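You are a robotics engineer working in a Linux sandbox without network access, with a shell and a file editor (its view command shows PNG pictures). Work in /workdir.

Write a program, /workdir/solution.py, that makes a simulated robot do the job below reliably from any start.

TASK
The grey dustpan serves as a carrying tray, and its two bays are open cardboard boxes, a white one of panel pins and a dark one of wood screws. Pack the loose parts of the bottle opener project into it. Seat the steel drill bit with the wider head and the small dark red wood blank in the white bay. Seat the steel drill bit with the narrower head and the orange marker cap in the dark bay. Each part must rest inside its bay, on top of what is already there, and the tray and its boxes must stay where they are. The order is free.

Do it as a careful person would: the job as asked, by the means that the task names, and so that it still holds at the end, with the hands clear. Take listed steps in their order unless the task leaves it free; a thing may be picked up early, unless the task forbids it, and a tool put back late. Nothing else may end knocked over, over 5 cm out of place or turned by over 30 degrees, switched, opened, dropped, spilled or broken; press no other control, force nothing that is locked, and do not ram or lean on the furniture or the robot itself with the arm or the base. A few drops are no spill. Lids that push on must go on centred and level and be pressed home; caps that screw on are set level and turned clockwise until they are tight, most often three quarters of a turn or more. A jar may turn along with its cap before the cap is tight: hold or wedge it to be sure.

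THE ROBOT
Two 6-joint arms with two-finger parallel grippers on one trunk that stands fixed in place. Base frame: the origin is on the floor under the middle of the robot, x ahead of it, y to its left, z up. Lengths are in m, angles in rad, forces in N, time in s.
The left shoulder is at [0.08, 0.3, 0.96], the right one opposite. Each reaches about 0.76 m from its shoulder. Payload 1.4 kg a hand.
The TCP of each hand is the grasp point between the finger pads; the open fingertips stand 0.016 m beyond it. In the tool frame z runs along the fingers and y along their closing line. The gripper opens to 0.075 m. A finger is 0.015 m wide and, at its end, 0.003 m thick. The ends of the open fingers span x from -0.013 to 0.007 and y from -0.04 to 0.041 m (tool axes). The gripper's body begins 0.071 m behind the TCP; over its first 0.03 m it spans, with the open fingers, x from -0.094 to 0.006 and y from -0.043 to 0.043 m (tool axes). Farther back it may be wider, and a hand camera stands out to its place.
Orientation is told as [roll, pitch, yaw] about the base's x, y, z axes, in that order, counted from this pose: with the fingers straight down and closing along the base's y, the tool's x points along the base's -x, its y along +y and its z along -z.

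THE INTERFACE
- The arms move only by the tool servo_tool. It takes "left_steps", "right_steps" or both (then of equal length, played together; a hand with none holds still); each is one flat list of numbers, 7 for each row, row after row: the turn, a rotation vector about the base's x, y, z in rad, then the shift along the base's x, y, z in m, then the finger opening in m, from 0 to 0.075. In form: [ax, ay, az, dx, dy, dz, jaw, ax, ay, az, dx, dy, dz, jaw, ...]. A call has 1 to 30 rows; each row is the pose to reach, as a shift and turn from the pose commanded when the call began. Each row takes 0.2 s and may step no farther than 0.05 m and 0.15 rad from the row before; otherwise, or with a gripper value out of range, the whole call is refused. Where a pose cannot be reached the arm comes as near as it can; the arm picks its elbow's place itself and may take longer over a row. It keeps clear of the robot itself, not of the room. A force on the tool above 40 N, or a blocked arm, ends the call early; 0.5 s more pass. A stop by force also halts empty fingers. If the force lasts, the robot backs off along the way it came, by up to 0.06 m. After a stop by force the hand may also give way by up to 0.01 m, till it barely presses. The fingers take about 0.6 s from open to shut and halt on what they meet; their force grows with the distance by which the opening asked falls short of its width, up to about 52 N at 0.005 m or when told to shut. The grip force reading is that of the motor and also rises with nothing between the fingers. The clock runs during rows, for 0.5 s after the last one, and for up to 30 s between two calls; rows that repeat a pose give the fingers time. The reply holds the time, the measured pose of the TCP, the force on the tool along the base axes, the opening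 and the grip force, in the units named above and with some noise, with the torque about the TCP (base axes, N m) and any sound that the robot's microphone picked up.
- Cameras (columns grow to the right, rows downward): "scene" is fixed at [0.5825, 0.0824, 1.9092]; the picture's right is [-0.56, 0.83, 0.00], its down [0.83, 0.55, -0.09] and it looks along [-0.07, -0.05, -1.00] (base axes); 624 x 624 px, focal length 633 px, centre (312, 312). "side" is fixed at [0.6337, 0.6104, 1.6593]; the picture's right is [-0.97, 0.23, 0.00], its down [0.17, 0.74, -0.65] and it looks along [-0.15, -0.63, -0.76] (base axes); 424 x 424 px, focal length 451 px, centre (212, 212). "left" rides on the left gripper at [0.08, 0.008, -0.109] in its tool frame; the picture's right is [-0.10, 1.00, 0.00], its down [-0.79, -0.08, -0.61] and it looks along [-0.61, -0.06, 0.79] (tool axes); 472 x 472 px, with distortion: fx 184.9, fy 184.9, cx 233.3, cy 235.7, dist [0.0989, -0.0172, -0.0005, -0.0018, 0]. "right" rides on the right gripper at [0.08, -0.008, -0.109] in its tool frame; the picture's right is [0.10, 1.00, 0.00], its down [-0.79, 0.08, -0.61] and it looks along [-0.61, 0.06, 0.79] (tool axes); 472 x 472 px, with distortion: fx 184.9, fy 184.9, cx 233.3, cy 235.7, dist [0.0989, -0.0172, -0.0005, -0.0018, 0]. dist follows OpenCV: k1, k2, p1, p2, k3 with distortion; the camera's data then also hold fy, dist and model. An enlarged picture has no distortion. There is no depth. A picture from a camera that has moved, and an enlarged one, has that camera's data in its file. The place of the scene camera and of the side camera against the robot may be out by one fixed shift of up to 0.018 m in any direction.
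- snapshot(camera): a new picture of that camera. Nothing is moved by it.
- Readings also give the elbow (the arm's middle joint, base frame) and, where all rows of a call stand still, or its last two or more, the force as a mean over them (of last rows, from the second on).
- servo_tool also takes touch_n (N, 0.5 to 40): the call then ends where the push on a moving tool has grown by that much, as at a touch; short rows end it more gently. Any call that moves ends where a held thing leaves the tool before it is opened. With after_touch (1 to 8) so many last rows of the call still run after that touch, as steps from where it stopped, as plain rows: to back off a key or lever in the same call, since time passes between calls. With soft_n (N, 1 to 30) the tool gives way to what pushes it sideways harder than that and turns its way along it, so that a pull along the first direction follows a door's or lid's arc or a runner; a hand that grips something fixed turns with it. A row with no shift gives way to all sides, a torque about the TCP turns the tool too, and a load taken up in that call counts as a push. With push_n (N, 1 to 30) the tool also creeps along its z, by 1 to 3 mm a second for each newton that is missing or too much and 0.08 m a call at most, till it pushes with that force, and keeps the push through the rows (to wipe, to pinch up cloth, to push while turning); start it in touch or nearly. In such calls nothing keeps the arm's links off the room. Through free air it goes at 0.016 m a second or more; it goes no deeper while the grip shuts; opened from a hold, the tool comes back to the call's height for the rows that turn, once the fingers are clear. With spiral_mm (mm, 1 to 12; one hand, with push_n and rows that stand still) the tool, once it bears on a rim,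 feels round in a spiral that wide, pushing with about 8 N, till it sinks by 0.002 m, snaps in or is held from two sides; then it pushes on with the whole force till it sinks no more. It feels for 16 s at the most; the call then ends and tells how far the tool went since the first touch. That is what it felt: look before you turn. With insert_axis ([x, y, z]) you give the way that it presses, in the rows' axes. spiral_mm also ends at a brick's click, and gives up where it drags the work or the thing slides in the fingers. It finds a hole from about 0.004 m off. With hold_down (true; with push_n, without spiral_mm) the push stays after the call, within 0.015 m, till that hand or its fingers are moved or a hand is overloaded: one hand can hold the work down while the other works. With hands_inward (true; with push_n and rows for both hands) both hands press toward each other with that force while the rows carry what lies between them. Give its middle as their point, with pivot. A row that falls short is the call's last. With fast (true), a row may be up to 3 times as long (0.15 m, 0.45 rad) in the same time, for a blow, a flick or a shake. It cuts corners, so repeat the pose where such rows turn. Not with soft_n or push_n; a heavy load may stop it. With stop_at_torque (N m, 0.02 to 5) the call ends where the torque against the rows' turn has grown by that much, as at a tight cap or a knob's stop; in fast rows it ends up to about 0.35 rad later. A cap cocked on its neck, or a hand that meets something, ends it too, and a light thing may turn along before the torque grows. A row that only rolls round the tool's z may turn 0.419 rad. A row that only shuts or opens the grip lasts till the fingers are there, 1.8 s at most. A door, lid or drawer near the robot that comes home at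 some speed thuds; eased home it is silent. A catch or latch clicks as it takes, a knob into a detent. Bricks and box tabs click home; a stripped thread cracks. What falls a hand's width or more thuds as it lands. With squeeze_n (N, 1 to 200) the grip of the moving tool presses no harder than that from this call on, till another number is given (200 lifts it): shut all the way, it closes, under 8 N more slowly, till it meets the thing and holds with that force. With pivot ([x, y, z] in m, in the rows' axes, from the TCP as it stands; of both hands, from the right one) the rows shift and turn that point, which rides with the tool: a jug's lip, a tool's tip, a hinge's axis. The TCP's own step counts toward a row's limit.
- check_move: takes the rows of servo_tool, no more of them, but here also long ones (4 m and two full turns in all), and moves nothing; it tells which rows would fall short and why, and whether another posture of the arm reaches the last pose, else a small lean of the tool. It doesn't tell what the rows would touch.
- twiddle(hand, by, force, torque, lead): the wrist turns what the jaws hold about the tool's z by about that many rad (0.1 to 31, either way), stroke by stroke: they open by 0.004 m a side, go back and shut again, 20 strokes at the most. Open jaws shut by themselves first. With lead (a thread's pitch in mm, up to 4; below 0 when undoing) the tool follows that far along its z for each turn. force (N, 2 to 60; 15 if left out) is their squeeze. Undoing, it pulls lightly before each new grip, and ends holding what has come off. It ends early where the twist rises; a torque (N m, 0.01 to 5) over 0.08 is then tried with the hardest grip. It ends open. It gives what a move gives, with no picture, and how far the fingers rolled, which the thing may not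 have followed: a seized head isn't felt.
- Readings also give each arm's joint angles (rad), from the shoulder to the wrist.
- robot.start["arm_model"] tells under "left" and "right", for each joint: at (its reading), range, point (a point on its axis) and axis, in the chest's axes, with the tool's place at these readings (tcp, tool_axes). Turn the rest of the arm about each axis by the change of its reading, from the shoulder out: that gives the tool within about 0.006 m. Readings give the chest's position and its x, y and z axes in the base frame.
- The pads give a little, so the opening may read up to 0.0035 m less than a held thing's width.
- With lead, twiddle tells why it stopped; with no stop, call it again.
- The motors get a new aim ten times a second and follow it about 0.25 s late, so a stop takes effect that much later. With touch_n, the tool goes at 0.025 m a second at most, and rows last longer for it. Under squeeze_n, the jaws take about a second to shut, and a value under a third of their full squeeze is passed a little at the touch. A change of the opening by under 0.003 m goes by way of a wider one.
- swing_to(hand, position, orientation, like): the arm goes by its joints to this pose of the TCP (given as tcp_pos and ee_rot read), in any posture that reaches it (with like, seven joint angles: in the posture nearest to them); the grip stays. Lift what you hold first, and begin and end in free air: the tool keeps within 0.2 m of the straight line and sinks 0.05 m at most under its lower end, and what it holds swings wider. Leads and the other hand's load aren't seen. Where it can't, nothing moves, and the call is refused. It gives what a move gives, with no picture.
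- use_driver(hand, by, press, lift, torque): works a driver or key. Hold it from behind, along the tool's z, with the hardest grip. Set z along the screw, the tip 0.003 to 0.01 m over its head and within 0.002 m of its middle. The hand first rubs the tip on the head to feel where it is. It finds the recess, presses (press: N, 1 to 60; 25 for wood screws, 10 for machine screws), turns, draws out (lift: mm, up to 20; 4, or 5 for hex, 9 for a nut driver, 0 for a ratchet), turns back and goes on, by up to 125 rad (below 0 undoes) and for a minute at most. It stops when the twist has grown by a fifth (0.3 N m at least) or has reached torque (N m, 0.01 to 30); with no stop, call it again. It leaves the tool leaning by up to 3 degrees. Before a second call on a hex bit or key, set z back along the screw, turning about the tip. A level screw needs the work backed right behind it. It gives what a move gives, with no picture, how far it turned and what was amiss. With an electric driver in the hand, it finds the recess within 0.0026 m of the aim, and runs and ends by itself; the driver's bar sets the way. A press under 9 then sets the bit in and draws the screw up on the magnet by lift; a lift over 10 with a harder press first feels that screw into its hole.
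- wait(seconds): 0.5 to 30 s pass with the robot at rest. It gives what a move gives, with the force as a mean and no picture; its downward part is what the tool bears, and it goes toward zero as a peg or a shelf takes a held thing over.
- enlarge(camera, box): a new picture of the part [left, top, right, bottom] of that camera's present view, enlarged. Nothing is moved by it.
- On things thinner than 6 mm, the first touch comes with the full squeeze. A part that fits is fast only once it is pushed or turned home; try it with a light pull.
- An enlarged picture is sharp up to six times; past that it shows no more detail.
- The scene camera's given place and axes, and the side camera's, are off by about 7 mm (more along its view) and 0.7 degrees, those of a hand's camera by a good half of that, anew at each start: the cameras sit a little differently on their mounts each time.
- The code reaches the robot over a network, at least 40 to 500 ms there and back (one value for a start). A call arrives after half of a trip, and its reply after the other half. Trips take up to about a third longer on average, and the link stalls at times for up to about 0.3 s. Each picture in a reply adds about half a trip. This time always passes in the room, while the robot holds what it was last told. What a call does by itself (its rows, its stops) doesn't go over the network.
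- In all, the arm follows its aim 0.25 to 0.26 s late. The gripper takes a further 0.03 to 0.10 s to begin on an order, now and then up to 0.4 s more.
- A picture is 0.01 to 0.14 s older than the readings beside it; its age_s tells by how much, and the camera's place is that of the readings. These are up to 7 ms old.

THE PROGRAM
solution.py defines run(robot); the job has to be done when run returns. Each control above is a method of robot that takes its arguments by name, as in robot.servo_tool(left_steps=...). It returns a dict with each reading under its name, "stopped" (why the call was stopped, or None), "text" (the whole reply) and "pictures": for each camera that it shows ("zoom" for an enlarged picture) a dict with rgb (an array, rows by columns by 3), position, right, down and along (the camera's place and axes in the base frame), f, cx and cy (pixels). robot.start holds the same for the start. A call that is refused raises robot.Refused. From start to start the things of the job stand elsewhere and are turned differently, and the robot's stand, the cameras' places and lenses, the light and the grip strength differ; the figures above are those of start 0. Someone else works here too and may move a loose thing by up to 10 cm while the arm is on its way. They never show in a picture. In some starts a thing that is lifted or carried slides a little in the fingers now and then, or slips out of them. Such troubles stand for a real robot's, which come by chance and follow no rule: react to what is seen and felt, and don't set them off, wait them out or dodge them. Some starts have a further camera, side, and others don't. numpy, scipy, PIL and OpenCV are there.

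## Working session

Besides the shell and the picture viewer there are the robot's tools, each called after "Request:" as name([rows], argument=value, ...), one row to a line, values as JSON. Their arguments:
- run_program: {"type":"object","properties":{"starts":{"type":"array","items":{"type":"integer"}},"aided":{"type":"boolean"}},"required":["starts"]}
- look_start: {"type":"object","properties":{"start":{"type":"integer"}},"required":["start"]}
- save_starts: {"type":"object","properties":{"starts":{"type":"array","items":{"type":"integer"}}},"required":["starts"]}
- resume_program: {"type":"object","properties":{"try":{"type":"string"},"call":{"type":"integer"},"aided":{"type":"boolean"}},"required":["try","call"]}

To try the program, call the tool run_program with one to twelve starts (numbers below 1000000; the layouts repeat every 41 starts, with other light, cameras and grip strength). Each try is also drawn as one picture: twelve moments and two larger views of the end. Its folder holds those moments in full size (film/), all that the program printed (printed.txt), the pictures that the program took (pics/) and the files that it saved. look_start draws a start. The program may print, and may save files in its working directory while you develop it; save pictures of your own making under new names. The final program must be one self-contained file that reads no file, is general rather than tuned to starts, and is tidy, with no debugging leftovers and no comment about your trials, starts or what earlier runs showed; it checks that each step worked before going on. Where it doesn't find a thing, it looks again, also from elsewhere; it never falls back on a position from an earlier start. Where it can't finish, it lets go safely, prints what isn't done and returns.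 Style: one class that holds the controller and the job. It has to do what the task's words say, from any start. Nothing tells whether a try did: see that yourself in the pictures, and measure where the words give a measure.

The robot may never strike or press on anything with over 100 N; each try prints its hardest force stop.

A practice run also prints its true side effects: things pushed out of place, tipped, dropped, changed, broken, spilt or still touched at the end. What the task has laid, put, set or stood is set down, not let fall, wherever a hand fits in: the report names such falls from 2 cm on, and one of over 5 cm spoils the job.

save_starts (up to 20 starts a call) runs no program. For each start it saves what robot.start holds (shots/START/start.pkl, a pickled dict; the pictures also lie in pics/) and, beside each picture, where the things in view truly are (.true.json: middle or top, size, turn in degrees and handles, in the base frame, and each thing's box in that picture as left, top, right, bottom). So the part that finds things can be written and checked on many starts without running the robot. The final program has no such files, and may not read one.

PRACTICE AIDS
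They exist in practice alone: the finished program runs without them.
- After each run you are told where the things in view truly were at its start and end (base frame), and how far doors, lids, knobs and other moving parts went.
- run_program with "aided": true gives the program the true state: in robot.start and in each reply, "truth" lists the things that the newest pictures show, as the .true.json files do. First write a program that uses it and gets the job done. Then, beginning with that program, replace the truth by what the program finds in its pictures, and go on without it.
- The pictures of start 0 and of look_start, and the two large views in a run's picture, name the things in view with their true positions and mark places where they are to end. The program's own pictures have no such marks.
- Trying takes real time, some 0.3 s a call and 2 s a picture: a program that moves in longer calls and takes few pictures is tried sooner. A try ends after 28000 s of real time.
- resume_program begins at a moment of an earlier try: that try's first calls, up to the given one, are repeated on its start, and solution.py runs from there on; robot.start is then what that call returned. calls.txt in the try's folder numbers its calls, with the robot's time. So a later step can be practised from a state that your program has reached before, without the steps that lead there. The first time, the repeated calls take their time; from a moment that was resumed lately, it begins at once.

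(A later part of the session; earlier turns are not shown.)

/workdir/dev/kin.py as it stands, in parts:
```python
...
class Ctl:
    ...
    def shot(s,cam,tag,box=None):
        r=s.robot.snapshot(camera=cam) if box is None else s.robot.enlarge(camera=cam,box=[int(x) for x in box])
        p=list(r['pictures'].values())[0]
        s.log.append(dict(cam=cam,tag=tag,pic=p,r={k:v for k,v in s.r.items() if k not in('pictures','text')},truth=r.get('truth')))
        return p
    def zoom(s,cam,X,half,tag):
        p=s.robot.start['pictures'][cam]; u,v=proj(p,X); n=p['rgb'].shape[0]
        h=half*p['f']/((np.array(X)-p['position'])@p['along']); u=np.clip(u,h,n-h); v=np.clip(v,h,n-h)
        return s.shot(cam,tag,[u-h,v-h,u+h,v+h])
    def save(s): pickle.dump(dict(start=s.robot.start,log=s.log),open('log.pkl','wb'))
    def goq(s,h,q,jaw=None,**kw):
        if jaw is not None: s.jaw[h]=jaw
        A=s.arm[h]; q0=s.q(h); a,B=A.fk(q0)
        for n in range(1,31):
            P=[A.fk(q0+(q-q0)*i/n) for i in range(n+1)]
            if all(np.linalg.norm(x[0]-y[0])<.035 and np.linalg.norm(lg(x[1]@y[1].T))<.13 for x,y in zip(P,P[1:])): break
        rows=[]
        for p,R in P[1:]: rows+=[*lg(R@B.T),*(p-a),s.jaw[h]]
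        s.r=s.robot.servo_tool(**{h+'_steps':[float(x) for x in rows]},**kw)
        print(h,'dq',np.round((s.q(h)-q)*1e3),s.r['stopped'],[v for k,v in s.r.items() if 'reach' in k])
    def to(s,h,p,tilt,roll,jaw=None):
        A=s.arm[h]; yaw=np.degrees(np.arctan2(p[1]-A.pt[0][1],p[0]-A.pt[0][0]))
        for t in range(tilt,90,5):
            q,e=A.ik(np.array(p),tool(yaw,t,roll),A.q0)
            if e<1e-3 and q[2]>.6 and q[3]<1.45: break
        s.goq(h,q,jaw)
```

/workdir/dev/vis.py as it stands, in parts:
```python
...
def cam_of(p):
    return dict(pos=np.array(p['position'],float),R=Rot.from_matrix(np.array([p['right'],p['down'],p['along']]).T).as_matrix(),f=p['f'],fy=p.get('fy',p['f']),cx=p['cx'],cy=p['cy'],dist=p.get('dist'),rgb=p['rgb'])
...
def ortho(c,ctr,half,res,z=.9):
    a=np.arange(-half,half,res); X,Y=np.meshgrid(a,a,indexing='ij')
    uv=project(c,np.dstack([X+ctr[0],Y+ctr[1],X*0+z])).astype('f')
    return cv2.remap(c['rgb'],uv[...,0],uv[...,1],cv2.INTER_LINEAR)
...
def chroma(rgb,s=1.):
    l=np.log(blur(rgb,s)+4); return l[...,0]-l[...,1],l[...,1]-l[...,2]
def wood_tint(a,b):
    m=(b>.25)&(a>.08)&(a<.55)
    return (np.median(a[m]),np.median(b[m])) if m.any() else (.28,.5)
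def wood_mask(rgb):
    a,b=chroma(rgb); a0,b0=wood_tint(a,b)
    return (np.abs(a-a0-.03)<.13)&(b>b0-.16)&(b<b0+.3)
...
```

View /workdir/dev/t.png

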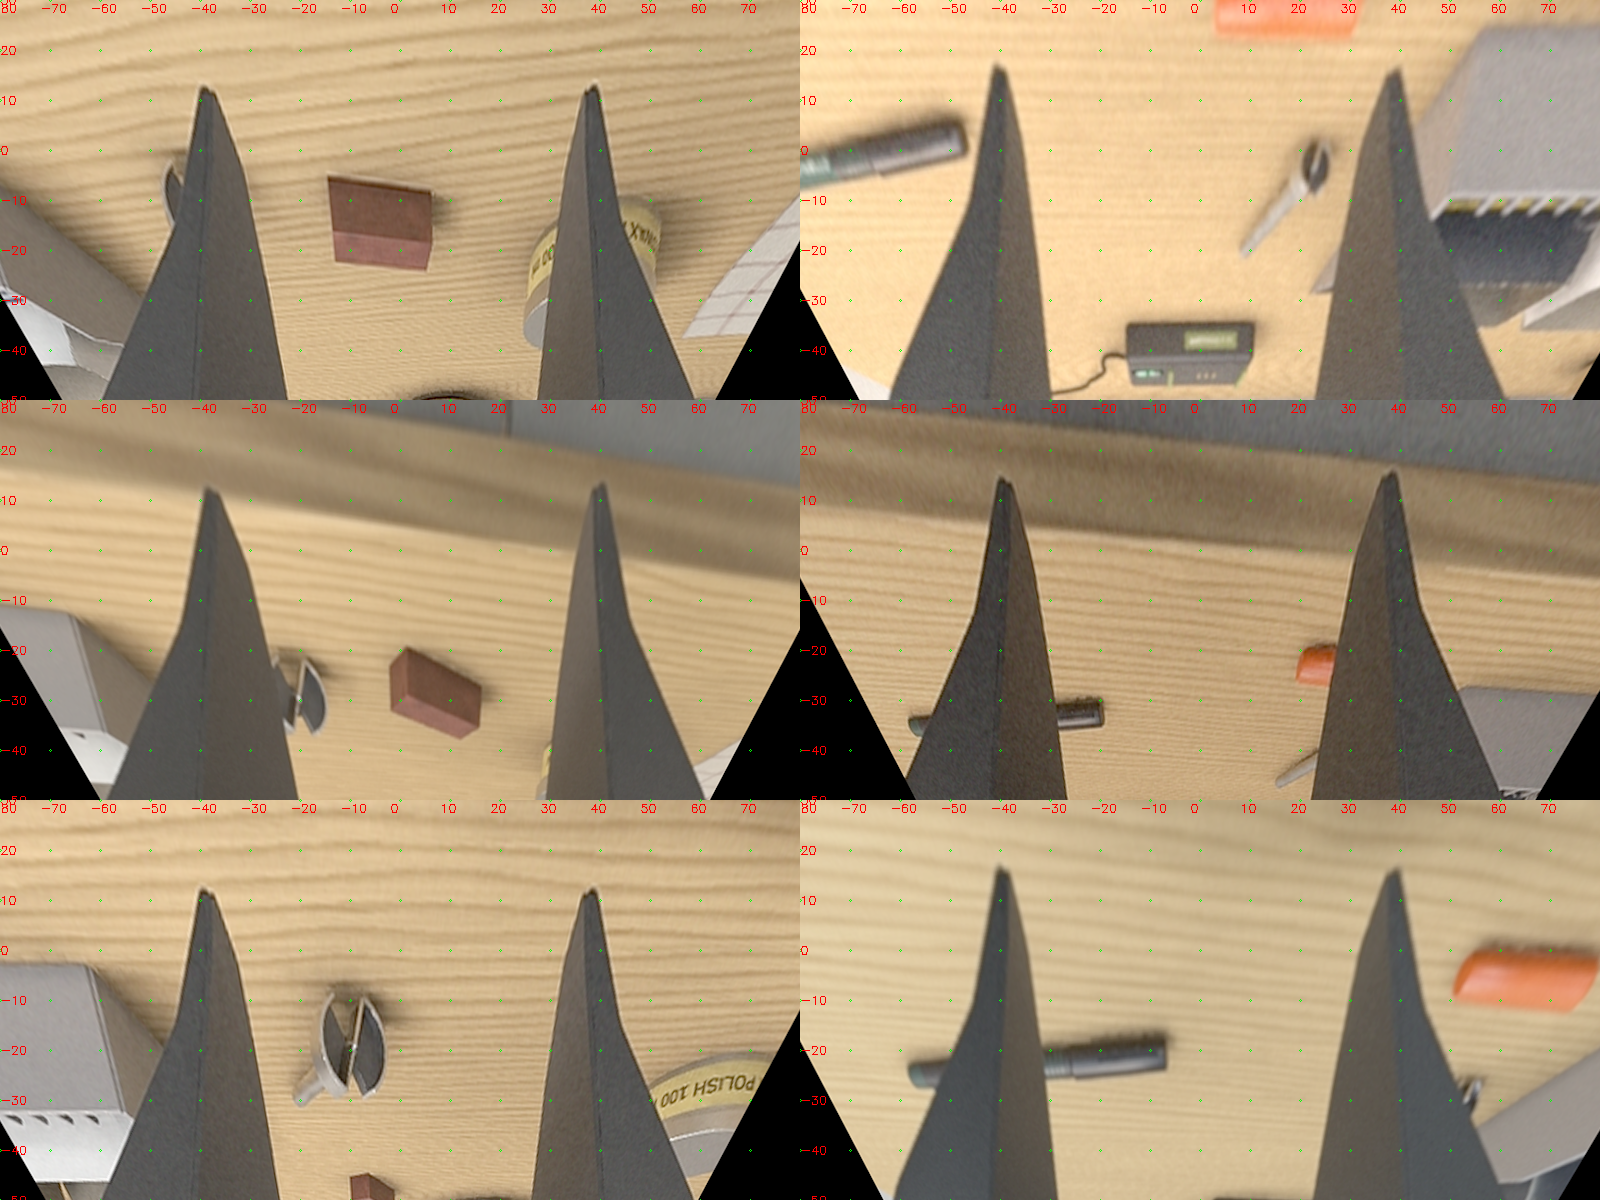

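```bash
cd /workdir && cat > dev/e4.py <<'E'
def run(robot):
    c=Ctl(robot)
    T={t['name']:np.array(t['centre']) for t in robot.start['truth']}
    w=T['box of panel pins']; d=T['box of wood screws']; m=(w+d)/2
    for h,sg in (('left',1),('right',-1)):
        q=c.q(h); q[1]-=.4; c.goq(h,q)
        c.to(h,[.30,sg*.38,1.0],15,0)
    c.shot('scene','all')
    c.zoom('scene',m,.14,'pan')
    for n in ['35 mm Forstner bit','red hardwood blank','20 mm Forstner bit','orange marker cap']: c.zoom('scene',T[n],.15,n)
    for h,sg in (('left',1),('right',-1)):
        c.to(h,[m[0]-.07,m[1]+sg*.33,1.0],15,sg*80); c.shot(h,'open',[110,150,360,400]); c.shot(h,'cal')
    c.save()
E
sed -i "s/        print(h,'dq'/        if s.r['stopped']: print(h,'dq'/" dev/kin.py; cat dev/kin.py dev/e4.py > solution.py
```

```text
(no output)
```

Request:
run_program(starts=[1,6,7,8,9,11,13,17], aided=true)

```text
start 1: the program ran to its end; ended at 13 s after 16 calls; force stops 0; side effects: none; picture: runs/006_start1/film.png
truly, at the start (base frame, m): 35 mm Forstner bit middle [0.588, 0.108, 0.912], turned -90.0 degrees; box of panel pins middle [0.62, -0.05, 0.93], turned -90.0 degrees; red hardwood blank middle [0.597, 0.193, 0.91], turned 71.0 degrees; 20 mm Forstner bit middle [0.633, -0.281, 0.908], turned -90.0 degrees; box of wood screws middle [0.62, -0.163, 0.93], turned -90.0 degrees; orange marker cap middle [0.521, -0.306, 0.906], turned 0.0 degrees; wax tin middle [0.632, 0.35, 0.916], turned -90.0 degrees; wax tin lid middle [0.632, 0.35, 0.931], turned -90.0 degrees; black marker cap middle [0.582, -0.474, 0.907], turned -167.0 degrees; dustpan middle [0.582, -0.101, 0.932], turned 0.0 degrees; black marker middle [0.596, -0.532, 0.906], turned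 -167.0 degrees; top tool unit drawer middle [0.709, -0.41, 0.779], slid to 0.0 (shut 0.0, open 0.475); cotton rag middle [0.645, 0.558, 0.901], its own corners [[0.532, 0.647, 0.901], [0.554, 0.451, 0.901], [0.751, 0.472, 0.901], [0.729, 0.668, 0.901]], 100% lying open; left finish cupboard door middle [0.511, 0.409, 0.511], turned to 0.0 degrees (shut 0.0, open 108.0); second tool unit drawer middle [0.709, -0.41, 0.635], slid to 0.0 (shut 0.0, open 0.475); battery charger middle [0.842, -0.32, 0.92], turned -90.0 degrees
truly, at the end (base frame, m): 35 mm Forstner bit middle [0.588, 0.108, 0.912], turned -90.0 degrees; box of panel pins middle [0.62, -0.05, 0.93], turned -90.0 degrees; red hardwood blank middle [0.597, 0.193, 0.91], turned 71.0 degrees; 20 mm Forstner bit middle [0.633, -0.281, 0.908], turned -90.0 degrees; box of wood screws middle [0.62, -0.163, 0.93], turned -90.0 degrees; orange marker cap middle [0.521, -0.306, 0.906], turned 0.0 degrees; black marker cap middle [0.582, -0.474, 0.907], turned -167.0 degrees; black marker middle [0.596, -0.532, 0.906], turned -167.0 degrees; wax tin lid middle [0.632, 0.35, 0.931], turned -90.0 degrees; wax tin middle [0.632, 0.35, 0.916], turned -90.0 degrees; top tool unit drawer middle [0.709, -0.41, 0.779], slid to 0.0 (shut 0.0, open 0.475); battery charger middle [0.842, -0.32, 0.92], turned -90.0 degrees; dustpan middle [0.582, -0.101, 0.932], turned 0.0 degrees; cotton rag middle [0.645, 0.558, 0.901], its own corners [[0.532, 0.647, 0.901], [0.554, 0.451, 0.901], [0.751, 0.472, 0.901], [0.729, 0.668, 0.901]], 100% lying open; steel parts dish middle [0.902, 0.24, 0.921], turned -90.0 degrees; second tool unit drawer middle [0.709, -0.41, 0.635], slid to 0.0 (shut 0.0, open 0.475)
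truly, parts that move: top tool unit drawer slides from 0 (shut) to 475 (open) mm: 0 at the start, 0 to 0 on the way, 0 at the end; left finish cupboard door turns from 0 (shut) to 108 (open) degrees: 0 at the start, 0 to 0 on the way, 0 at the end; second tool unit drawer slides from 0 (shut) to 475 (open) mm: 0 at the start, 0 to 0 on the way, 0 at the end

start 6: the program ran to its end; ended at 12 s after 16 calls; force stops 0; side effects: none; picture: runs/006_start6/film.png
truly, at the start (base frame, m): 35 mm Forstner bit middle [0.588, 0.208, 0.912], turned -90.0 degrees; box of panel pins middle [0.62, 0.05, 0.93], turned -90.0 degrees; red hardwood blank middle [0.677, 0.355, 0.91], turned -24.0 degrees; 20 mm Forstner bit middle [0.633, -0.181, 0.908], turned -90.0 degrees; box of wood screws middle [0.62, -0.063, 0.93], turned -90.0 degrees; orange marker cap middle [0.521, -0.206, 0.906], turned 0.0 degrees; black marker cap middle [0.582, -0.374, 0.907], turned -167.0 degrees; black marker middle [0.596, -0.432, 0.906], turned -167.0 degrees; wax tin middle [0.632, 0.45, 0.916], turned -90.0 degrees; wax tin lid middle [0.632, 0.45, 0.931], turned -90.0 degrees; top tool unit drawer middle [0.709, -0.31, 0.779], slid to 0.0 (shut 0.0, open 0.475); dustpan middle [0.582, -0.001, 0.932], turned 0.0 degrees; second tool unit drawer middle [0.709, -0.31, 0.635], slid to 0.0 (shut 0.0, open 0.475); right finish cupboard door middle [0.511, 0.171, 0.511], turned to 0.0 degrees (shut 0.0, open 108.0); cotton rag middle [0.645, 0.658, 0.901], its own corners [[0.532, 0.747, 0.901], [0.554, 0.551, 0.901], [0.751, 0.572, 0.901], [0.729, 0.768, 0.901]], 100% lying open; left finish cupboard door middle [0.511, 0.509, 0.511], turned to 0.0 degrees (shut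 0.0, open 108.0)
truly, at the end (base frame, m): 35 mm Forstner bit middle [0.588, 0.208, 0.912], turned -90.0 degrees; box of panel pins middle [0.62, 0.05, 0.93], turned -90.0 degrees; red hardwood blank middle [0.677, 0.355, 0.91], turned -24.0 degrees; 20 mm Forstner bit middle [0.633, -0.181, 0.908], turned -90.0 degrees; box of wood screws middle [0.62, -0.063, 0.93], turned -90.0 degrees; orange marker cap middle [0.521, -0.206, 0.906], turned 0.0 degrees; black marker cap middle [0.582, -0.374, 0.907], turned -167.0 degrees; black marker middle [0.596, -0.432, 0.906], turned -167.0 degrees; wax tin lid middle [0.632, 0.45, 0.931], turned -90.0 degrees; wax tin middle [0.632, 0.45, 0.916], turned -90.0 degrees; battery charger middle [0.842, -0.22, 0.92], turned -90.0 degrees; dustpan middle [0.582, -0.001, 0.932], turned 0.0 degrees; cotton rag middle [0.645, 0.658, 0.901], its own corners [[0.532, 0.747, 0.901], [0.554, 0.551, 0.901], [0.751, 0.572, 0.901], [0.729, 0.768, 0.901]], 100% lying open; steel parts dish middle [0.902, 0.34, 0.921], turned -90.0 degrees; tumbler middle [0.902, 0.49, 0.946], turned -90.0 degrees
truly, parts that move: top tool unit drawer slides from 0 (shut) to 475 (open) mm: 0 at the start, 0 to 0 on the way, 0 at the end; second tool unit drawer slides from 0 (shut) to 475 (open) mm: 0 at the start, 0 to 0 on the way, 0 at the end; right finish cupboard door turns from 0 (shut) to 108 (open) degrees: 0 at the start, 0 to 0 on the way, 0 at the end; left finish cupboard door turns from 0 (shut) to 108 (open) degrees: 0 at the start, 0 to 0 on the way, 0 at the end

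start 7: the program ran to its end; ended at 16 s after 16 calls; force stops 0; side effects: none; picture: runs/006_start7/film.png
truly, at the start (base frame, m): 35 mm Forstner bit middle [0.638, 0.108, 0.912], turned -90.0 degrees; box of panel pins middle [0.67, -0.05, 0.93], turned -90.0 degrees; red hardwood blank middle [0.555, 0.103, 0.91], turned -64.0 degrees; 20 mm Forstner bit middle [0.683, -0.281, 0.908], turned -90.0 degrees; box of wood screws middle [0.67, -0.163, 0.93], turned -90.0 degrees; orange marker cap middle [0.571, -0.306, 0.906], turned 0.0 degrees; black marker cap middle [0.632, -0.474, 0.907], turned -167.0 degrees; wax tin middle [0.682, 0.35, 0.916], turned -90.0 degrees; wax tin lid middle [0.682, 0.35, 0.931], turned -90.0 degrees; dustpan middle [0.632, -0.101, 0.932], turned 0.0 degrees; black marker middle [0.646, -0.532, 0.906], turned -167.0 degrees; top tool unit drawer middle [0.759, -0.41, 0.779], slid to 0.0 (shut 0.0, open 0.475); cotton rag middle [0.695, 0.558, 0.901], its own corners [[0.582, 0.647, 0.901], [0.604, 0.451, 0.901], [0.801, 0.472, 0.901], [0.779, 0.668, 0.901]], 100% lying open; left finish cupboard door middle [0.561, 0.409, 0.511], turned to 0.0 degrees (shut 0.0, open 108.0)
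truly, at the end (base frame, m): 35 mm Forstner bit middle [0.638, 0.108, 0.912], turned -90.0 degrees; box of panel pins middle [0.67, -0.05, 0.93], turned -90.0 degrees; red hardwood blank middle [0.555, 0.103, 0.91], turned -64.0 degrees; 20 mm Forstner bit middle [0.683, -0.281, 0.908], turned -90.0 degrees; box of wood screws middle [0.67, -0.163, 0.93], turned -90.0 degrees; orange marker cap middle [0.571, -0.306, 0.906], turned 0.0 degrees; black marker cap middle [0.632, -0.474, 0.907], turned -167.0 degrees; black marker middle [0.646, -0.532, 0.906], turned -167.0 degrees; wax tin lid middle [0.682, 0.35, 0.931], turned -90.0 degrees; wax tin middle [0.682, 0.35, 0.916], turned -90.0 degrees; top tool unit drawer middle [0.759, -0.41, 0.779], slid to 0.0 (shut 0.0, open 0.475); battery charger middle [0.892, -0.32, 0.92], turned -90.0 degrees; dustpan middle [0.632, -0.101, 0.932], turned 0.0 degrees; cotton rag middle [0.695, 0.558, 0.901], its own corners [[0.582, 0.647, 0.901], [0.604, 0.451, 0.901], [0.801, 0.472, 0.901], [0.779, 0.668, 0.901]], 100% lying open; steel parts dish middle [0.952, 0.24, 0.921], turned -90.0 degrees; second tool unit drawer middle [0.759, -0.41, 0.635], slid to 0.0 (shut 0.0, open 0.475)
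truly, parts that move: top tool unit drawer slides from 0 (shut) to 475 (open) mm: 0 at the start, 0 to 0 on the way, 0 at the end; left finish cupboard door turns from 0 (shut) to 108 (open) degrees: 0 at the start, 0 to 0 on the way, 0 at the end; second tool unit drawer slides from 0 (shut) to 475 (open) mm: 0 at the start, 0 to 0 on the way, 0 at the end

start 8: the program ran to its end; ended at 13 s after 16 calls; force stops 0; side effects: none; picture: runs/006_start8/film.png
truly, at the start (base frame, m): 35 mm Forstner bit middle [0.488, 0.258, 0.912], turned -90.0 degrees; box of panel pins middle [0.52, 0.1, 0.93], turned -90.0 degrees; red hardwood blank middle [0.662, 0.23, 0.91], turned 90.0 degrees; 20 mm Forstner bit middle [0.533, -0.131, 0.908], turned -90.0 degrees; box of wood screws middle [0.52, -0.013, 0.93], turned -90.0 degrees; orange marker cap middle [0.421, -0.156, 0.906], turned 0.0 degrees; black marker cap middle [0.482, -0.324, 0.907], turned -167.0 degrees; black marker middle [0.496, -0.382, 0.906], turned -167.0 degrees; wax tin middle [0.532, 0.5, 0.916], turned -90.0 degrees; wax tin lid middle [0.532, 0.5, 0.931], turned -90.0 degrees; top tool unit drawer middle [0.609, -0.26, 0.779], slid to 0.0 (shut 0.0, open 0.475); dustpan middle [0.482, 0.049, 0.932], turned 0.0 degrees; second tool unit drawer middle [0.609, -0.26, 0.635], slid to 0.0 (shut 0.0, open 0.475); right finish cupboard door middle [0.411, 0.221, 0.511], turned to 0.0 degrees (shut 0.0, open 108.0)
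truly, at the end (base frame, m): 35 mm Forstner bit middle [0.488, 0.258, 0.912], turned -90.0 degrees; box of panel pins middle [0.52, 0.1, 0.93], turned -90.0 degrees; red hardwood blank middle [0.662, 0.23, 0.91], turned 90.0 degrees; 20 mm Forstner bit middle [0.533, -0.131, 0.908], turned -90.0 degrees; box of wood screws middle [0.52, -0.013, 0.93], turned -90.0 degrees; orange marker cap middle [0.421, -0.156, 0.906], turned 0.0 degrees; black marker cap middle [0.482, -0.324, 0.907], turned -167.0 degrees; black marker middle [0.496, -0.382, 0.906], turned -167.0 degrees; wax tin lid middle [0.532, 0.5, 0.931], turned -90.0 degrees; wax tin middle [0.532, 0.5, 0.916], turned -90.0 degrees; top tool unit drawer middle [0.609, -0.26, 0.779], slid to 0.0 (shut 0.0, open 0.475); battery charger middle [0.742, -0.17, 0.92], turned -90.0 degrees; dustpan middle [0.482, 0.049, 0.932], turned 0.0 degrees; cotton rag middle [0.545, 0.708, 0.901], its own corners [[0.432, 0.797, 0.901], [0.454, 0.601, 0.901], [0.651, 0.622, 0.901], [0.629, 0.818, 0.901]], 100% lying open; steel parts dish middle [0.802, 0.39, 0.921], turned -90.0 degrees; tumbler middle [0.802, 0.54, 0.946], turned -90.0 degrees
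truly, parts that move: top tool unit drawer slides from 0 (shut) to 475 (open) mm: 0 at the start, 0 to 0 on the way, 0 at the end; second tool unit drawer slides from 0 (shut) to 475 (open) mm: 0 at the start, 0 to 0 on the way, 0 at the end; right finish cupboard door turns from 0 (shut) to 108 (open) degrees: 0 at the start, 0 to 0 on the way, 0 at the end

start 9: the program ran to its end; ended at 12 s after 16 calls; force stops 0; side effects: none; picture: runs/006_start9/film.png
truly, at the start (base frame, m): 35 mm Forstner bit middle [0.538, 0.208, 0.912], turned -90.0 degrees; box of panel pins middle [0.57, 0.05, 0.93], turned -90.0 degrees; red hardwood blank middle [0.651, 0.212, 0.91], turned 118.0 degrees; 20 mm Forstner bit middle [0.583, -0.181, 0.908], turned -90.0 degrees; box of wood screws middle [0.57, -0.063, 0.93], turned -90.0 degrees; orange marker cap middle [0.471, -0.206, 0.906], turned 0.0 degrees; black marker cap middle [0.532, -0.374, 0.907], turned -167.0 degrees; black marker middle [0.546, -0.432, 0.906], turned -167.0 degrees; wax tin middle [0.582, 0.45, 0.916], turned -90.0 degrees; wax tin lid middle [0.582, 0.45, 0.931], turned -90.0 degrees; top tool unit drawer middle [0.659, -0.31, 0.779], slid to 0.0 (shut 0.0, open 0.475); dustpan middle [0.532, -0.001, 0.932], turned 0.0 degrees; right finish cupboard door middle [0.461, 0.171, 0.511], turned to 0.0 degrees (shut 0.0, open 108.0); second tool unit drawer middle [0.659, -0.31, 0.635], slid to 0.0 (shut 0.0, open 0.475)
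truly, at the end (base frame, m): 35 mm Forstner bit middle [0.538, 0.208, 0.912], turned -90.0 degrees; box of panel pins middle [0.57, 0.05, 0.93], turned -90.0 degrees; red hardwood blank middle [0.651, 0.212, 0.91], turned 118.0 degrees; 20 mm Forstner bit middle [0.583, -0.181, 0.908], turned -90.0 degrees; box of wood screws middle [0.57, -0.063, 0.93], turned -90.0 degrees; orange marker cap middle [0.471, -0.206, 0.906], turned 0.0 degrees; black marker cap middle [0.532, -0.374, 0.907], turned -167.0 degrees; black marker middle [0.546, -0.432, 0.906], turned -167.0 degrees; wax tin lid middle [0.582, 0.45, 0.931], turned -90.0 degrees; wax tin middle [0.582, 0.45, 0.916], turned -90.0 degrees; top tool unit drawer middle [0.659, -0.31, 0.779], slid to 0.0 (shut 0.0, open 0.475); battery charger middle [0.792, -0.22, 0.92], turned -90.0 degrees; dustpan middle [0.532, -0.001, 0.932], turned 0.0 degrees; cotton rag middle [0.595, 0.658, 0.901], its own corners [[0.482, 0.747, 0.901], [0.504, 0.551, 0.901], [0.701, 0.572, 0.901], [0.679, 0.768, 0.901]], 100% lying open; steel parts dish middle [0.852, 0.34, 0.921], turned -90.0 degrees; tumbler middle [0.852, 0.49, 0.946], turned -90.0 degrees
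truly, parts that move: top tool unit drawer slides from 0 (shut) to 475 (open) mm: 0 at the start, 0 to 0 on the way, 0 at the end; right finish cupboard door turns from 0 (shut) to 108 (open) degrees: 0 at the start, 0 to 0 on the way, 0 at the end; second tool unit drawer slides from 0 (shut) to 475 (open) mm: 0 at the start, 0 to 0 on the way, 0 at the end

start 11: the program ran to its end; ended at 16 s after 16 calls; force stops 0; side effects: none; picture: runs/006_start11/film.png
truly, at the start (base frame, m): 35 mm Forstner bit middle [0.588, 0.158, 0.912], turned -90.0 degrees; box of panel pins middle [0.62, 0.0, 0.93], turned -90.0 degrees; red hardwood blank middle [0.607, 0.264, 0.91], turned 62.0 degrees; 20 mm Forstner bit middle [0.633, -0.231, 0.908], turned -90.0 degrees; box of wood screws middle [0.62, -0.113, 0.93], turned -90.0 degrees; orange marker cap middle [0.521, -0.256, 0.906], turned 0.0 degrees; black marker cap middle [0.582, -0.424, 0.907], turned -167.0 degrees; wax tin middle [0.632, 0.4, 0.916], turned -90.0 degrees; wax tin lid middle [0.632, 0.4, 0.931], turned -90.0 degrees; black marker middle [0.596, -0.482, 0.906], turned -167.0 degrees; top tool unit drawer middle [0.709, -0.36, 0.779], slid to 0.0 (shut 0.0, open 0.475); dustpan middle [0.582, -0.051, 0.932], turned 0.0 degrees; cotton rag middle [0.645, 0.608, 0.901], its own corners [[0.532, 0.697, 0.901], [0.554, 0.501, 0.901], [0.751, 0.522, 0.901], [0.729, 0.718, 0.901]], 100% lying open; second tool unit drawer middle [0.709, -0.36, 0.635], slid to 0.0 (shut 0.0, open 0.475); left finish cupboard door middle [0.511, 0.459, 0.511], turned to 0.0 degrees (shut 0.0, open 108.0); right finish cupboard door middle [0.511, 0.121, 0.511], turned to 0.0 degrees (shut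 0.0, open 108.0)
truly, at the end (base frame, m): 35 mm Forstner bit middle [0.588, 0.158, 0.912], turned -90.0 degrees; box of panel pins middle [0.62, 0.0, 0.93], turned -90.0 degrees; red hardwood blank middle [0.607, 0.264, 0.91], turned 62.0 degrees; 20 mm Forstner bit middle [0.633, -0.231, 0.908], turned -90.0 degrees; box of wood screws middle [0.62, -0.113, 0.93], turned -90.0 degrees; orange marker cap middle [0.521, -0.256, 0.906], turned 0.0 degrees; black marker cap middle [0.582, -0.424, 0.907], turned -167.0 degrees; black marker middle [0.596, -0.482, 0.906], turned -167.0 degrees; wax tin lid middle [0.632, 0.4, 0.931], turned -90.0 degrees; wax tin middle [0.632, 0.4, 0.916], turned -90.0 degrees; top tool unit drawer middle [0.709, -0.36, 0.779], slid to 0.0 (shut 0.0, open 0.475); battery charger middle [0.842, -0.27, 0.92], turned -90.0 degrees; dustpan middle [0.582, -0.051, 0.932], turned 0.0 degrees; cotton rag middle [0.645, 0.608, 0.901], its own corners [[0.532, 0.697, 0.901], [0.554, 0.501, 0.901], [0.751, 0.522, 0.901], [0.729, 0.718, 0.901]], 100% lying open; steel parts dish middle [0.902, 0.29, 0.921], turned -90.0 degrees; second tool unit drawer middle [0.709, -0.36, 0.635], slid to 0.0 (shut 0.0, open 0.475)
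truly, parts that move: top tool unit drawer slides from 0 (shut) to 475 (open) mm: 0 at the start, 0 to 0 on the way, 0 at the end; second tool unit drawer slides from 0 (shut) to 475 (open) mm: 0 at the start, 0 to 0 on the way, 0 at the end; left finish cupboard door turns from 0 (shut) to 108 (open) degrees: 0 at the start, 0 to 0 on the way, 0 at the end; right finish cupboard door turns from 0 (shut) to 108 (open) degrees: 0 at the start, 0 to 0 on the way, 0 at the end

start 13: the program ran to its end; ended at 12 s after 16 calls; force stops 0; side effects: none; picture: runs/006_start13/film.png
truly, at the start (base frame, m): 35 mm Forstner bit middle [0.538, 0.208, 0.912], turned -90.0 degrees; box of panel pins middle [0.57, 0.05, 0.93], turned -90.0 degrees; red hardwood blank middle [0.704, 0.174, 0.91], turned 176.0 degrees; 20 mm Forstner bit middle [0.583, -0.181, 0.908], turned -90.0 degrees; box of wood screws middle [0.57, -0.063, 0.93], turned -90.0 degrees; orange marker cap middle [0.471, -0.206, 0.906], turned 0.0 degrees; black marker cap middle [0.532, -0.374, 0.907], turned -167.0 degrees; black marker middle [0.546, -0.432, 0.906], turned -167.0 degrees; wax tin middle [0.582, 0.45, 0.916], turned -90.0 degrees; wax tin lid middle [0.582, 0.45, 0.931], turned -90.0 degrees; top tool unit drawer middle [0.659, -0.31, 0.779], slid to 0.0 (shut 0.0, open 0.475); dustpan middle [0.532, -0.001, 0.932], turned 0.0 degrees; right finish cupboard door middle [0.461, 0.171, 0.511], turned to 0.0 degrees (shut 0.0, open 108.0); second tool unit drawer middle [0.659, -0.31, 0.635], slid to 0.0 (shut 0.0, open 0.475)
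truly, at the end (base frame, m): 35 mm Forstner bit middle [0.538, 0.208, 0.912], turned -90.0 degrees; box of panel pins middle [0.57, 0.05, 0.93], turned -90.0 degrees; red hardwood blank middle [0.704, 0.174, 0.91], turned 176.0 degrees; 20 mm Forstner bit middle [0.583, -0.181, 0.908], turned -90.0 degrees; box of wood screws middle [0.57, -0.063, 0.93], turned -90.0 degrees; orange marker cap middle [0.471, -0.206, 0.906], turned 0.0 degrees; black marker cap middle [0.532, -0.374, 0.907], turned -167.0 degrees; black marker middle [0.546, -0.432, 0.906], turned -167.0 degrees; wax tin lid middle [0.582, 0.45, 0.931], turned -90.0 degrees; wax tin middle [0.582, 0.45, 0.916], turned -90.0 degrees; battery charger middle [0.792, -0.22, 0.92], turned -90.0 degrees; dustpan middle [0.532, -0.001, 0.932], turned 0.0 degrees; cotton rag middle [0.595, 0.658, 0.901], its own corners [[0.482, 0.747, 0.901], [0.504, 0.551, 0.901], [0.701, 0.572, 0.901], [0.679, 0.768, 0.901]], 100% lying open; steel parts dish middle [0.852, 0.34, 0.921], turned -90.0 degrees; tumbler middle [0.852, 0.49, 0.946], turned -90.0 degrees
truly, parts that move: top tool unit drawer slides from 0 (shut) to 475 (open) mm: 0 at the start, 0 to 0 on the way, 0 at the end; right finish cupboard door turns from 0 (shut) to 108 (open) degrees: 0 at the start, 0 to 0 on the way, 0 at the end; second tool unit drawer slides from 0 (shut) to 475 (open) mm: 0 at the start, 0 to 0 on the way, 0 at the end

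start 17: the program ran to its end; ended at 14 s after 16 calls; force stops 0; side effects: none; picture: runs/006_start17/film.png
truly, at the start (base frame, m): 35 mm Forstner bit middle [0.538, 0.108, 0.912], turned -90.0 degrees; box of panel pins middle [0.57, -0.05, 0.93], turned -90.0 degrees; red hardwood blank middle [0.697, 0.139, 0.91], turned -112.0 degrees; 20 mm Forstner bit middle [0.583, -0.281, 0.908], turned -90.0 degrees; box of wood screws middle [0.57, -0.163, 0.93], turned -90.0 degrees; orange marker cap middle [0.471, -0.306, 0.906], turned 0.0 degrees; wax tin middle [0.582, 0.35, 0.916], turned -90.0 degrees; black marker cap middle [0.532, -0.474, 0.907], turned -167.0 degrees; wax tin lid middle [0.582, 0.35, 0.931], turned -90.0 degrees; dustpan middle [0.532, -0.101, 0.932], turned 0.0 degrees; black marker middle [0.546, -0.532, 0.906], turned -167.0 degrees; top tool unit drawer middle [0.659, -0.41, 0.779], slid to 0.0 (shut 0.0, open 0.475); cotton rag middle [0.595, 0.558, 0.901], its own corners [[0.482, 0.647, 0.901], [0.504, 0.451, 0.901], [0.701, 0.472, 0.901], [0.679, 0.668, 0.901]], 100% lying open; left finish cupboard door middle [0.461, 0.409, 0.511], turned to 0.0 degrees (shut 0.0, open 108.0); second tool unit drawer middle [0.659, -0.41, 0.635], slid to 0.0 (shut 0.0, open 0.475)
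truly, at the end (base frame, m): 35 mm Forstner bit middle [0.538, 0.108, 0.912], turned -90.0 degrees; box of panel pins middle [0.57, -0.05, 0.93], turned -90.0 degrees; red hardwood blank middle [0.697, 0.139, 0.91], turned -112.0 degrees; 20 mm Forstner bit middle [0.583, -0.281, 0.908], turned -90.0 degrees; box of wood screws middle [0.57, -0.163, 0.93], turned -90.0 degrees; orange marker cap middle [0.471, -0.306, 0.906], turned 0.0 degrees; black marker cap middle [0.532, -0.474, 0.907], turned -167.0 degrees; black marker middle [0.546, -0.532, 0.906], turned -167.0 degrees; wax tin lid middle [0.582, 0.35, 0.931], turned -90.0 degrees; wax tin middle [0.582, 0.35, 0.916], turned -90.0 degrees; top tool unit drawer middle [0.659, -0.41, 0.779], slid to 0.0 (shut 0.0, open 0.475); battery charger middle [0.792, -0.32, 0.92], turned -90.0 degrees; dustpan middle [0.532, -0.101, 0.932], turned 0.0 degrees; cotton rag middle [0.595, 0.558, 0.901], its own corners [[0.482, 0.647, 0.901], [0.504, 0.451, 0.901], [0.701, 0.472, 0.901], [0.679, 0.668, 0.901]], 100% lying open; steel parts dish middle [0.852, 0.24, 0.921], turned -90.0 degrees; tumbler middle [0.852, 0.39, 0.946], turned -90.0 degrees
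truly, parts that move: top tool unit drawer slides from 0 (shut) to 475 (open) mm: 0 at the start, 0 to 0 on the way, 0 at the end; left finish cupboard door turns from 0 (shut) to 108 (open) degrees: 0 at the start, 0 to 0 on the way, 0 at the end; second tool unit drawer slides from 0 (shut) to 475 (open) mm: 0 at the start, 0 to 0 on the way, 0 at the end
```

```bash
cd /workdir && cat > dev/g9.py <<'E'
from vis import *
ims=[];im2=[]
for s in (1,6,7,8,9,11,13,17):
    D=pickle.load(open(f'runs/006_start{s}/log.pkl','rb'));L=D['log']
    T={t['name']:np.array(t['centre']) for t in D['start']['truth']}
    m=(T['box of panel pins']+T['box of wood screws'])/2
    ims.append(ortho(cam_of(L[1]['pic']),m,.15,.00075,.955)[:,:,::-1])
    c=cam_of(L[0]['pic']); a,b=chroma(c['rgb']); a0,b0=wood_tint(a,b); out=[s,'wood %.2f %.2f'%(a0,b0), np.median(c['rgb'][wood_mask(c['rgb'])],0)]
    for e in L[3:6:2]:
        a,b=chroma(e['pic']['rgb']); a0,b0=wood_tint(a,b); k=cv2.erode((a>a0+.25).astype('u1'),np.ones((5,5)))>0
        out+=[e['tag'][:3],'w %.2f %.2f  o %.2f %.2f'%(a0,b0,np.median(a[k]),np.median(b[k])),np.median(e['pic']['rgb'][k],0)]
    a,b=chroma(ims[-1][290:310,150:250,::-1]); out+=['pan %.2f %.2f'%(a.mean(),b.mean())]
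    print(*out)
cv2.imwrite('dev/t.png',np.vstack([np.hstack(ims[:4]),np.hstack(ims[4:])]))
E
python3 dev/g9.py
```

```text
1 wood 0.24 0.41 [221. 173. 114.] red w 0.24 0.41  o 0.55 0.17 [123.  70.  58.] ora w 0.24 0.39  o 0.83 0.77 [254. 109.  47.] pan 0.07 0.04
6 wood 0.24 0.42 [220. 172. 112.] red w 0.24 0.42  o 0.55 0.18 [117.  66.  54.] ora w 0.24 0.40  o 0.81 0.66 [254. 111.  54.] pan 0.08 0.07
7 wood 0.23 0.39 [200. 158. 106.] red w 0.23 0.39  o 0.54 0.13 [122.  70.  61.] ora w 0.23 0.37  o 0.83 0.60 [252. 107.  55.] pan 0.08 0.05
8 wood 0.21 0.41 [207. 168. 111.] red w 0.21 0.41  o 0.52 0.17 [114.  67.  56.] ora w 0.20 0.39  o 0.78 0.69 [254.  111.5  52. ] pan 0.02 0.03
9 wood 0.24 0.43 [240. 188. 121.] red w 0.25 0.45  o 0.61 0.22 [128.  67.  53.] ora w 0.24 0.41  o 0.85 0.72 [254. 107.  49.] pan 0.07 0.06
11 wood 0.24 0.41 [187. 146.  96.] red w 0.24 0.42  o 0.58 0.17 [100.  54.  45.] ora w 0.24 0.39  o 0.86 0.61 [238.  96.  48.] pan 0.07 0.03
13 wood 0.24 0.38 [208. 163. 110.] red w 0.25 0.40  o 0.58 0.16 [111.  60.  51.] ora w 0.24 0.36  o 0.88 0.65 [252.  99.  48.] pan 0.06 0.01
17 wood 0.28 0.43 [240. 180. 116.] red w 0.29 0.44  o 0.56 0.20 [132.  74.  60.] ora w 0.29 0.43  o 0.88 0.72 [253. 101.  46.] pan 0.14 0.10
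```

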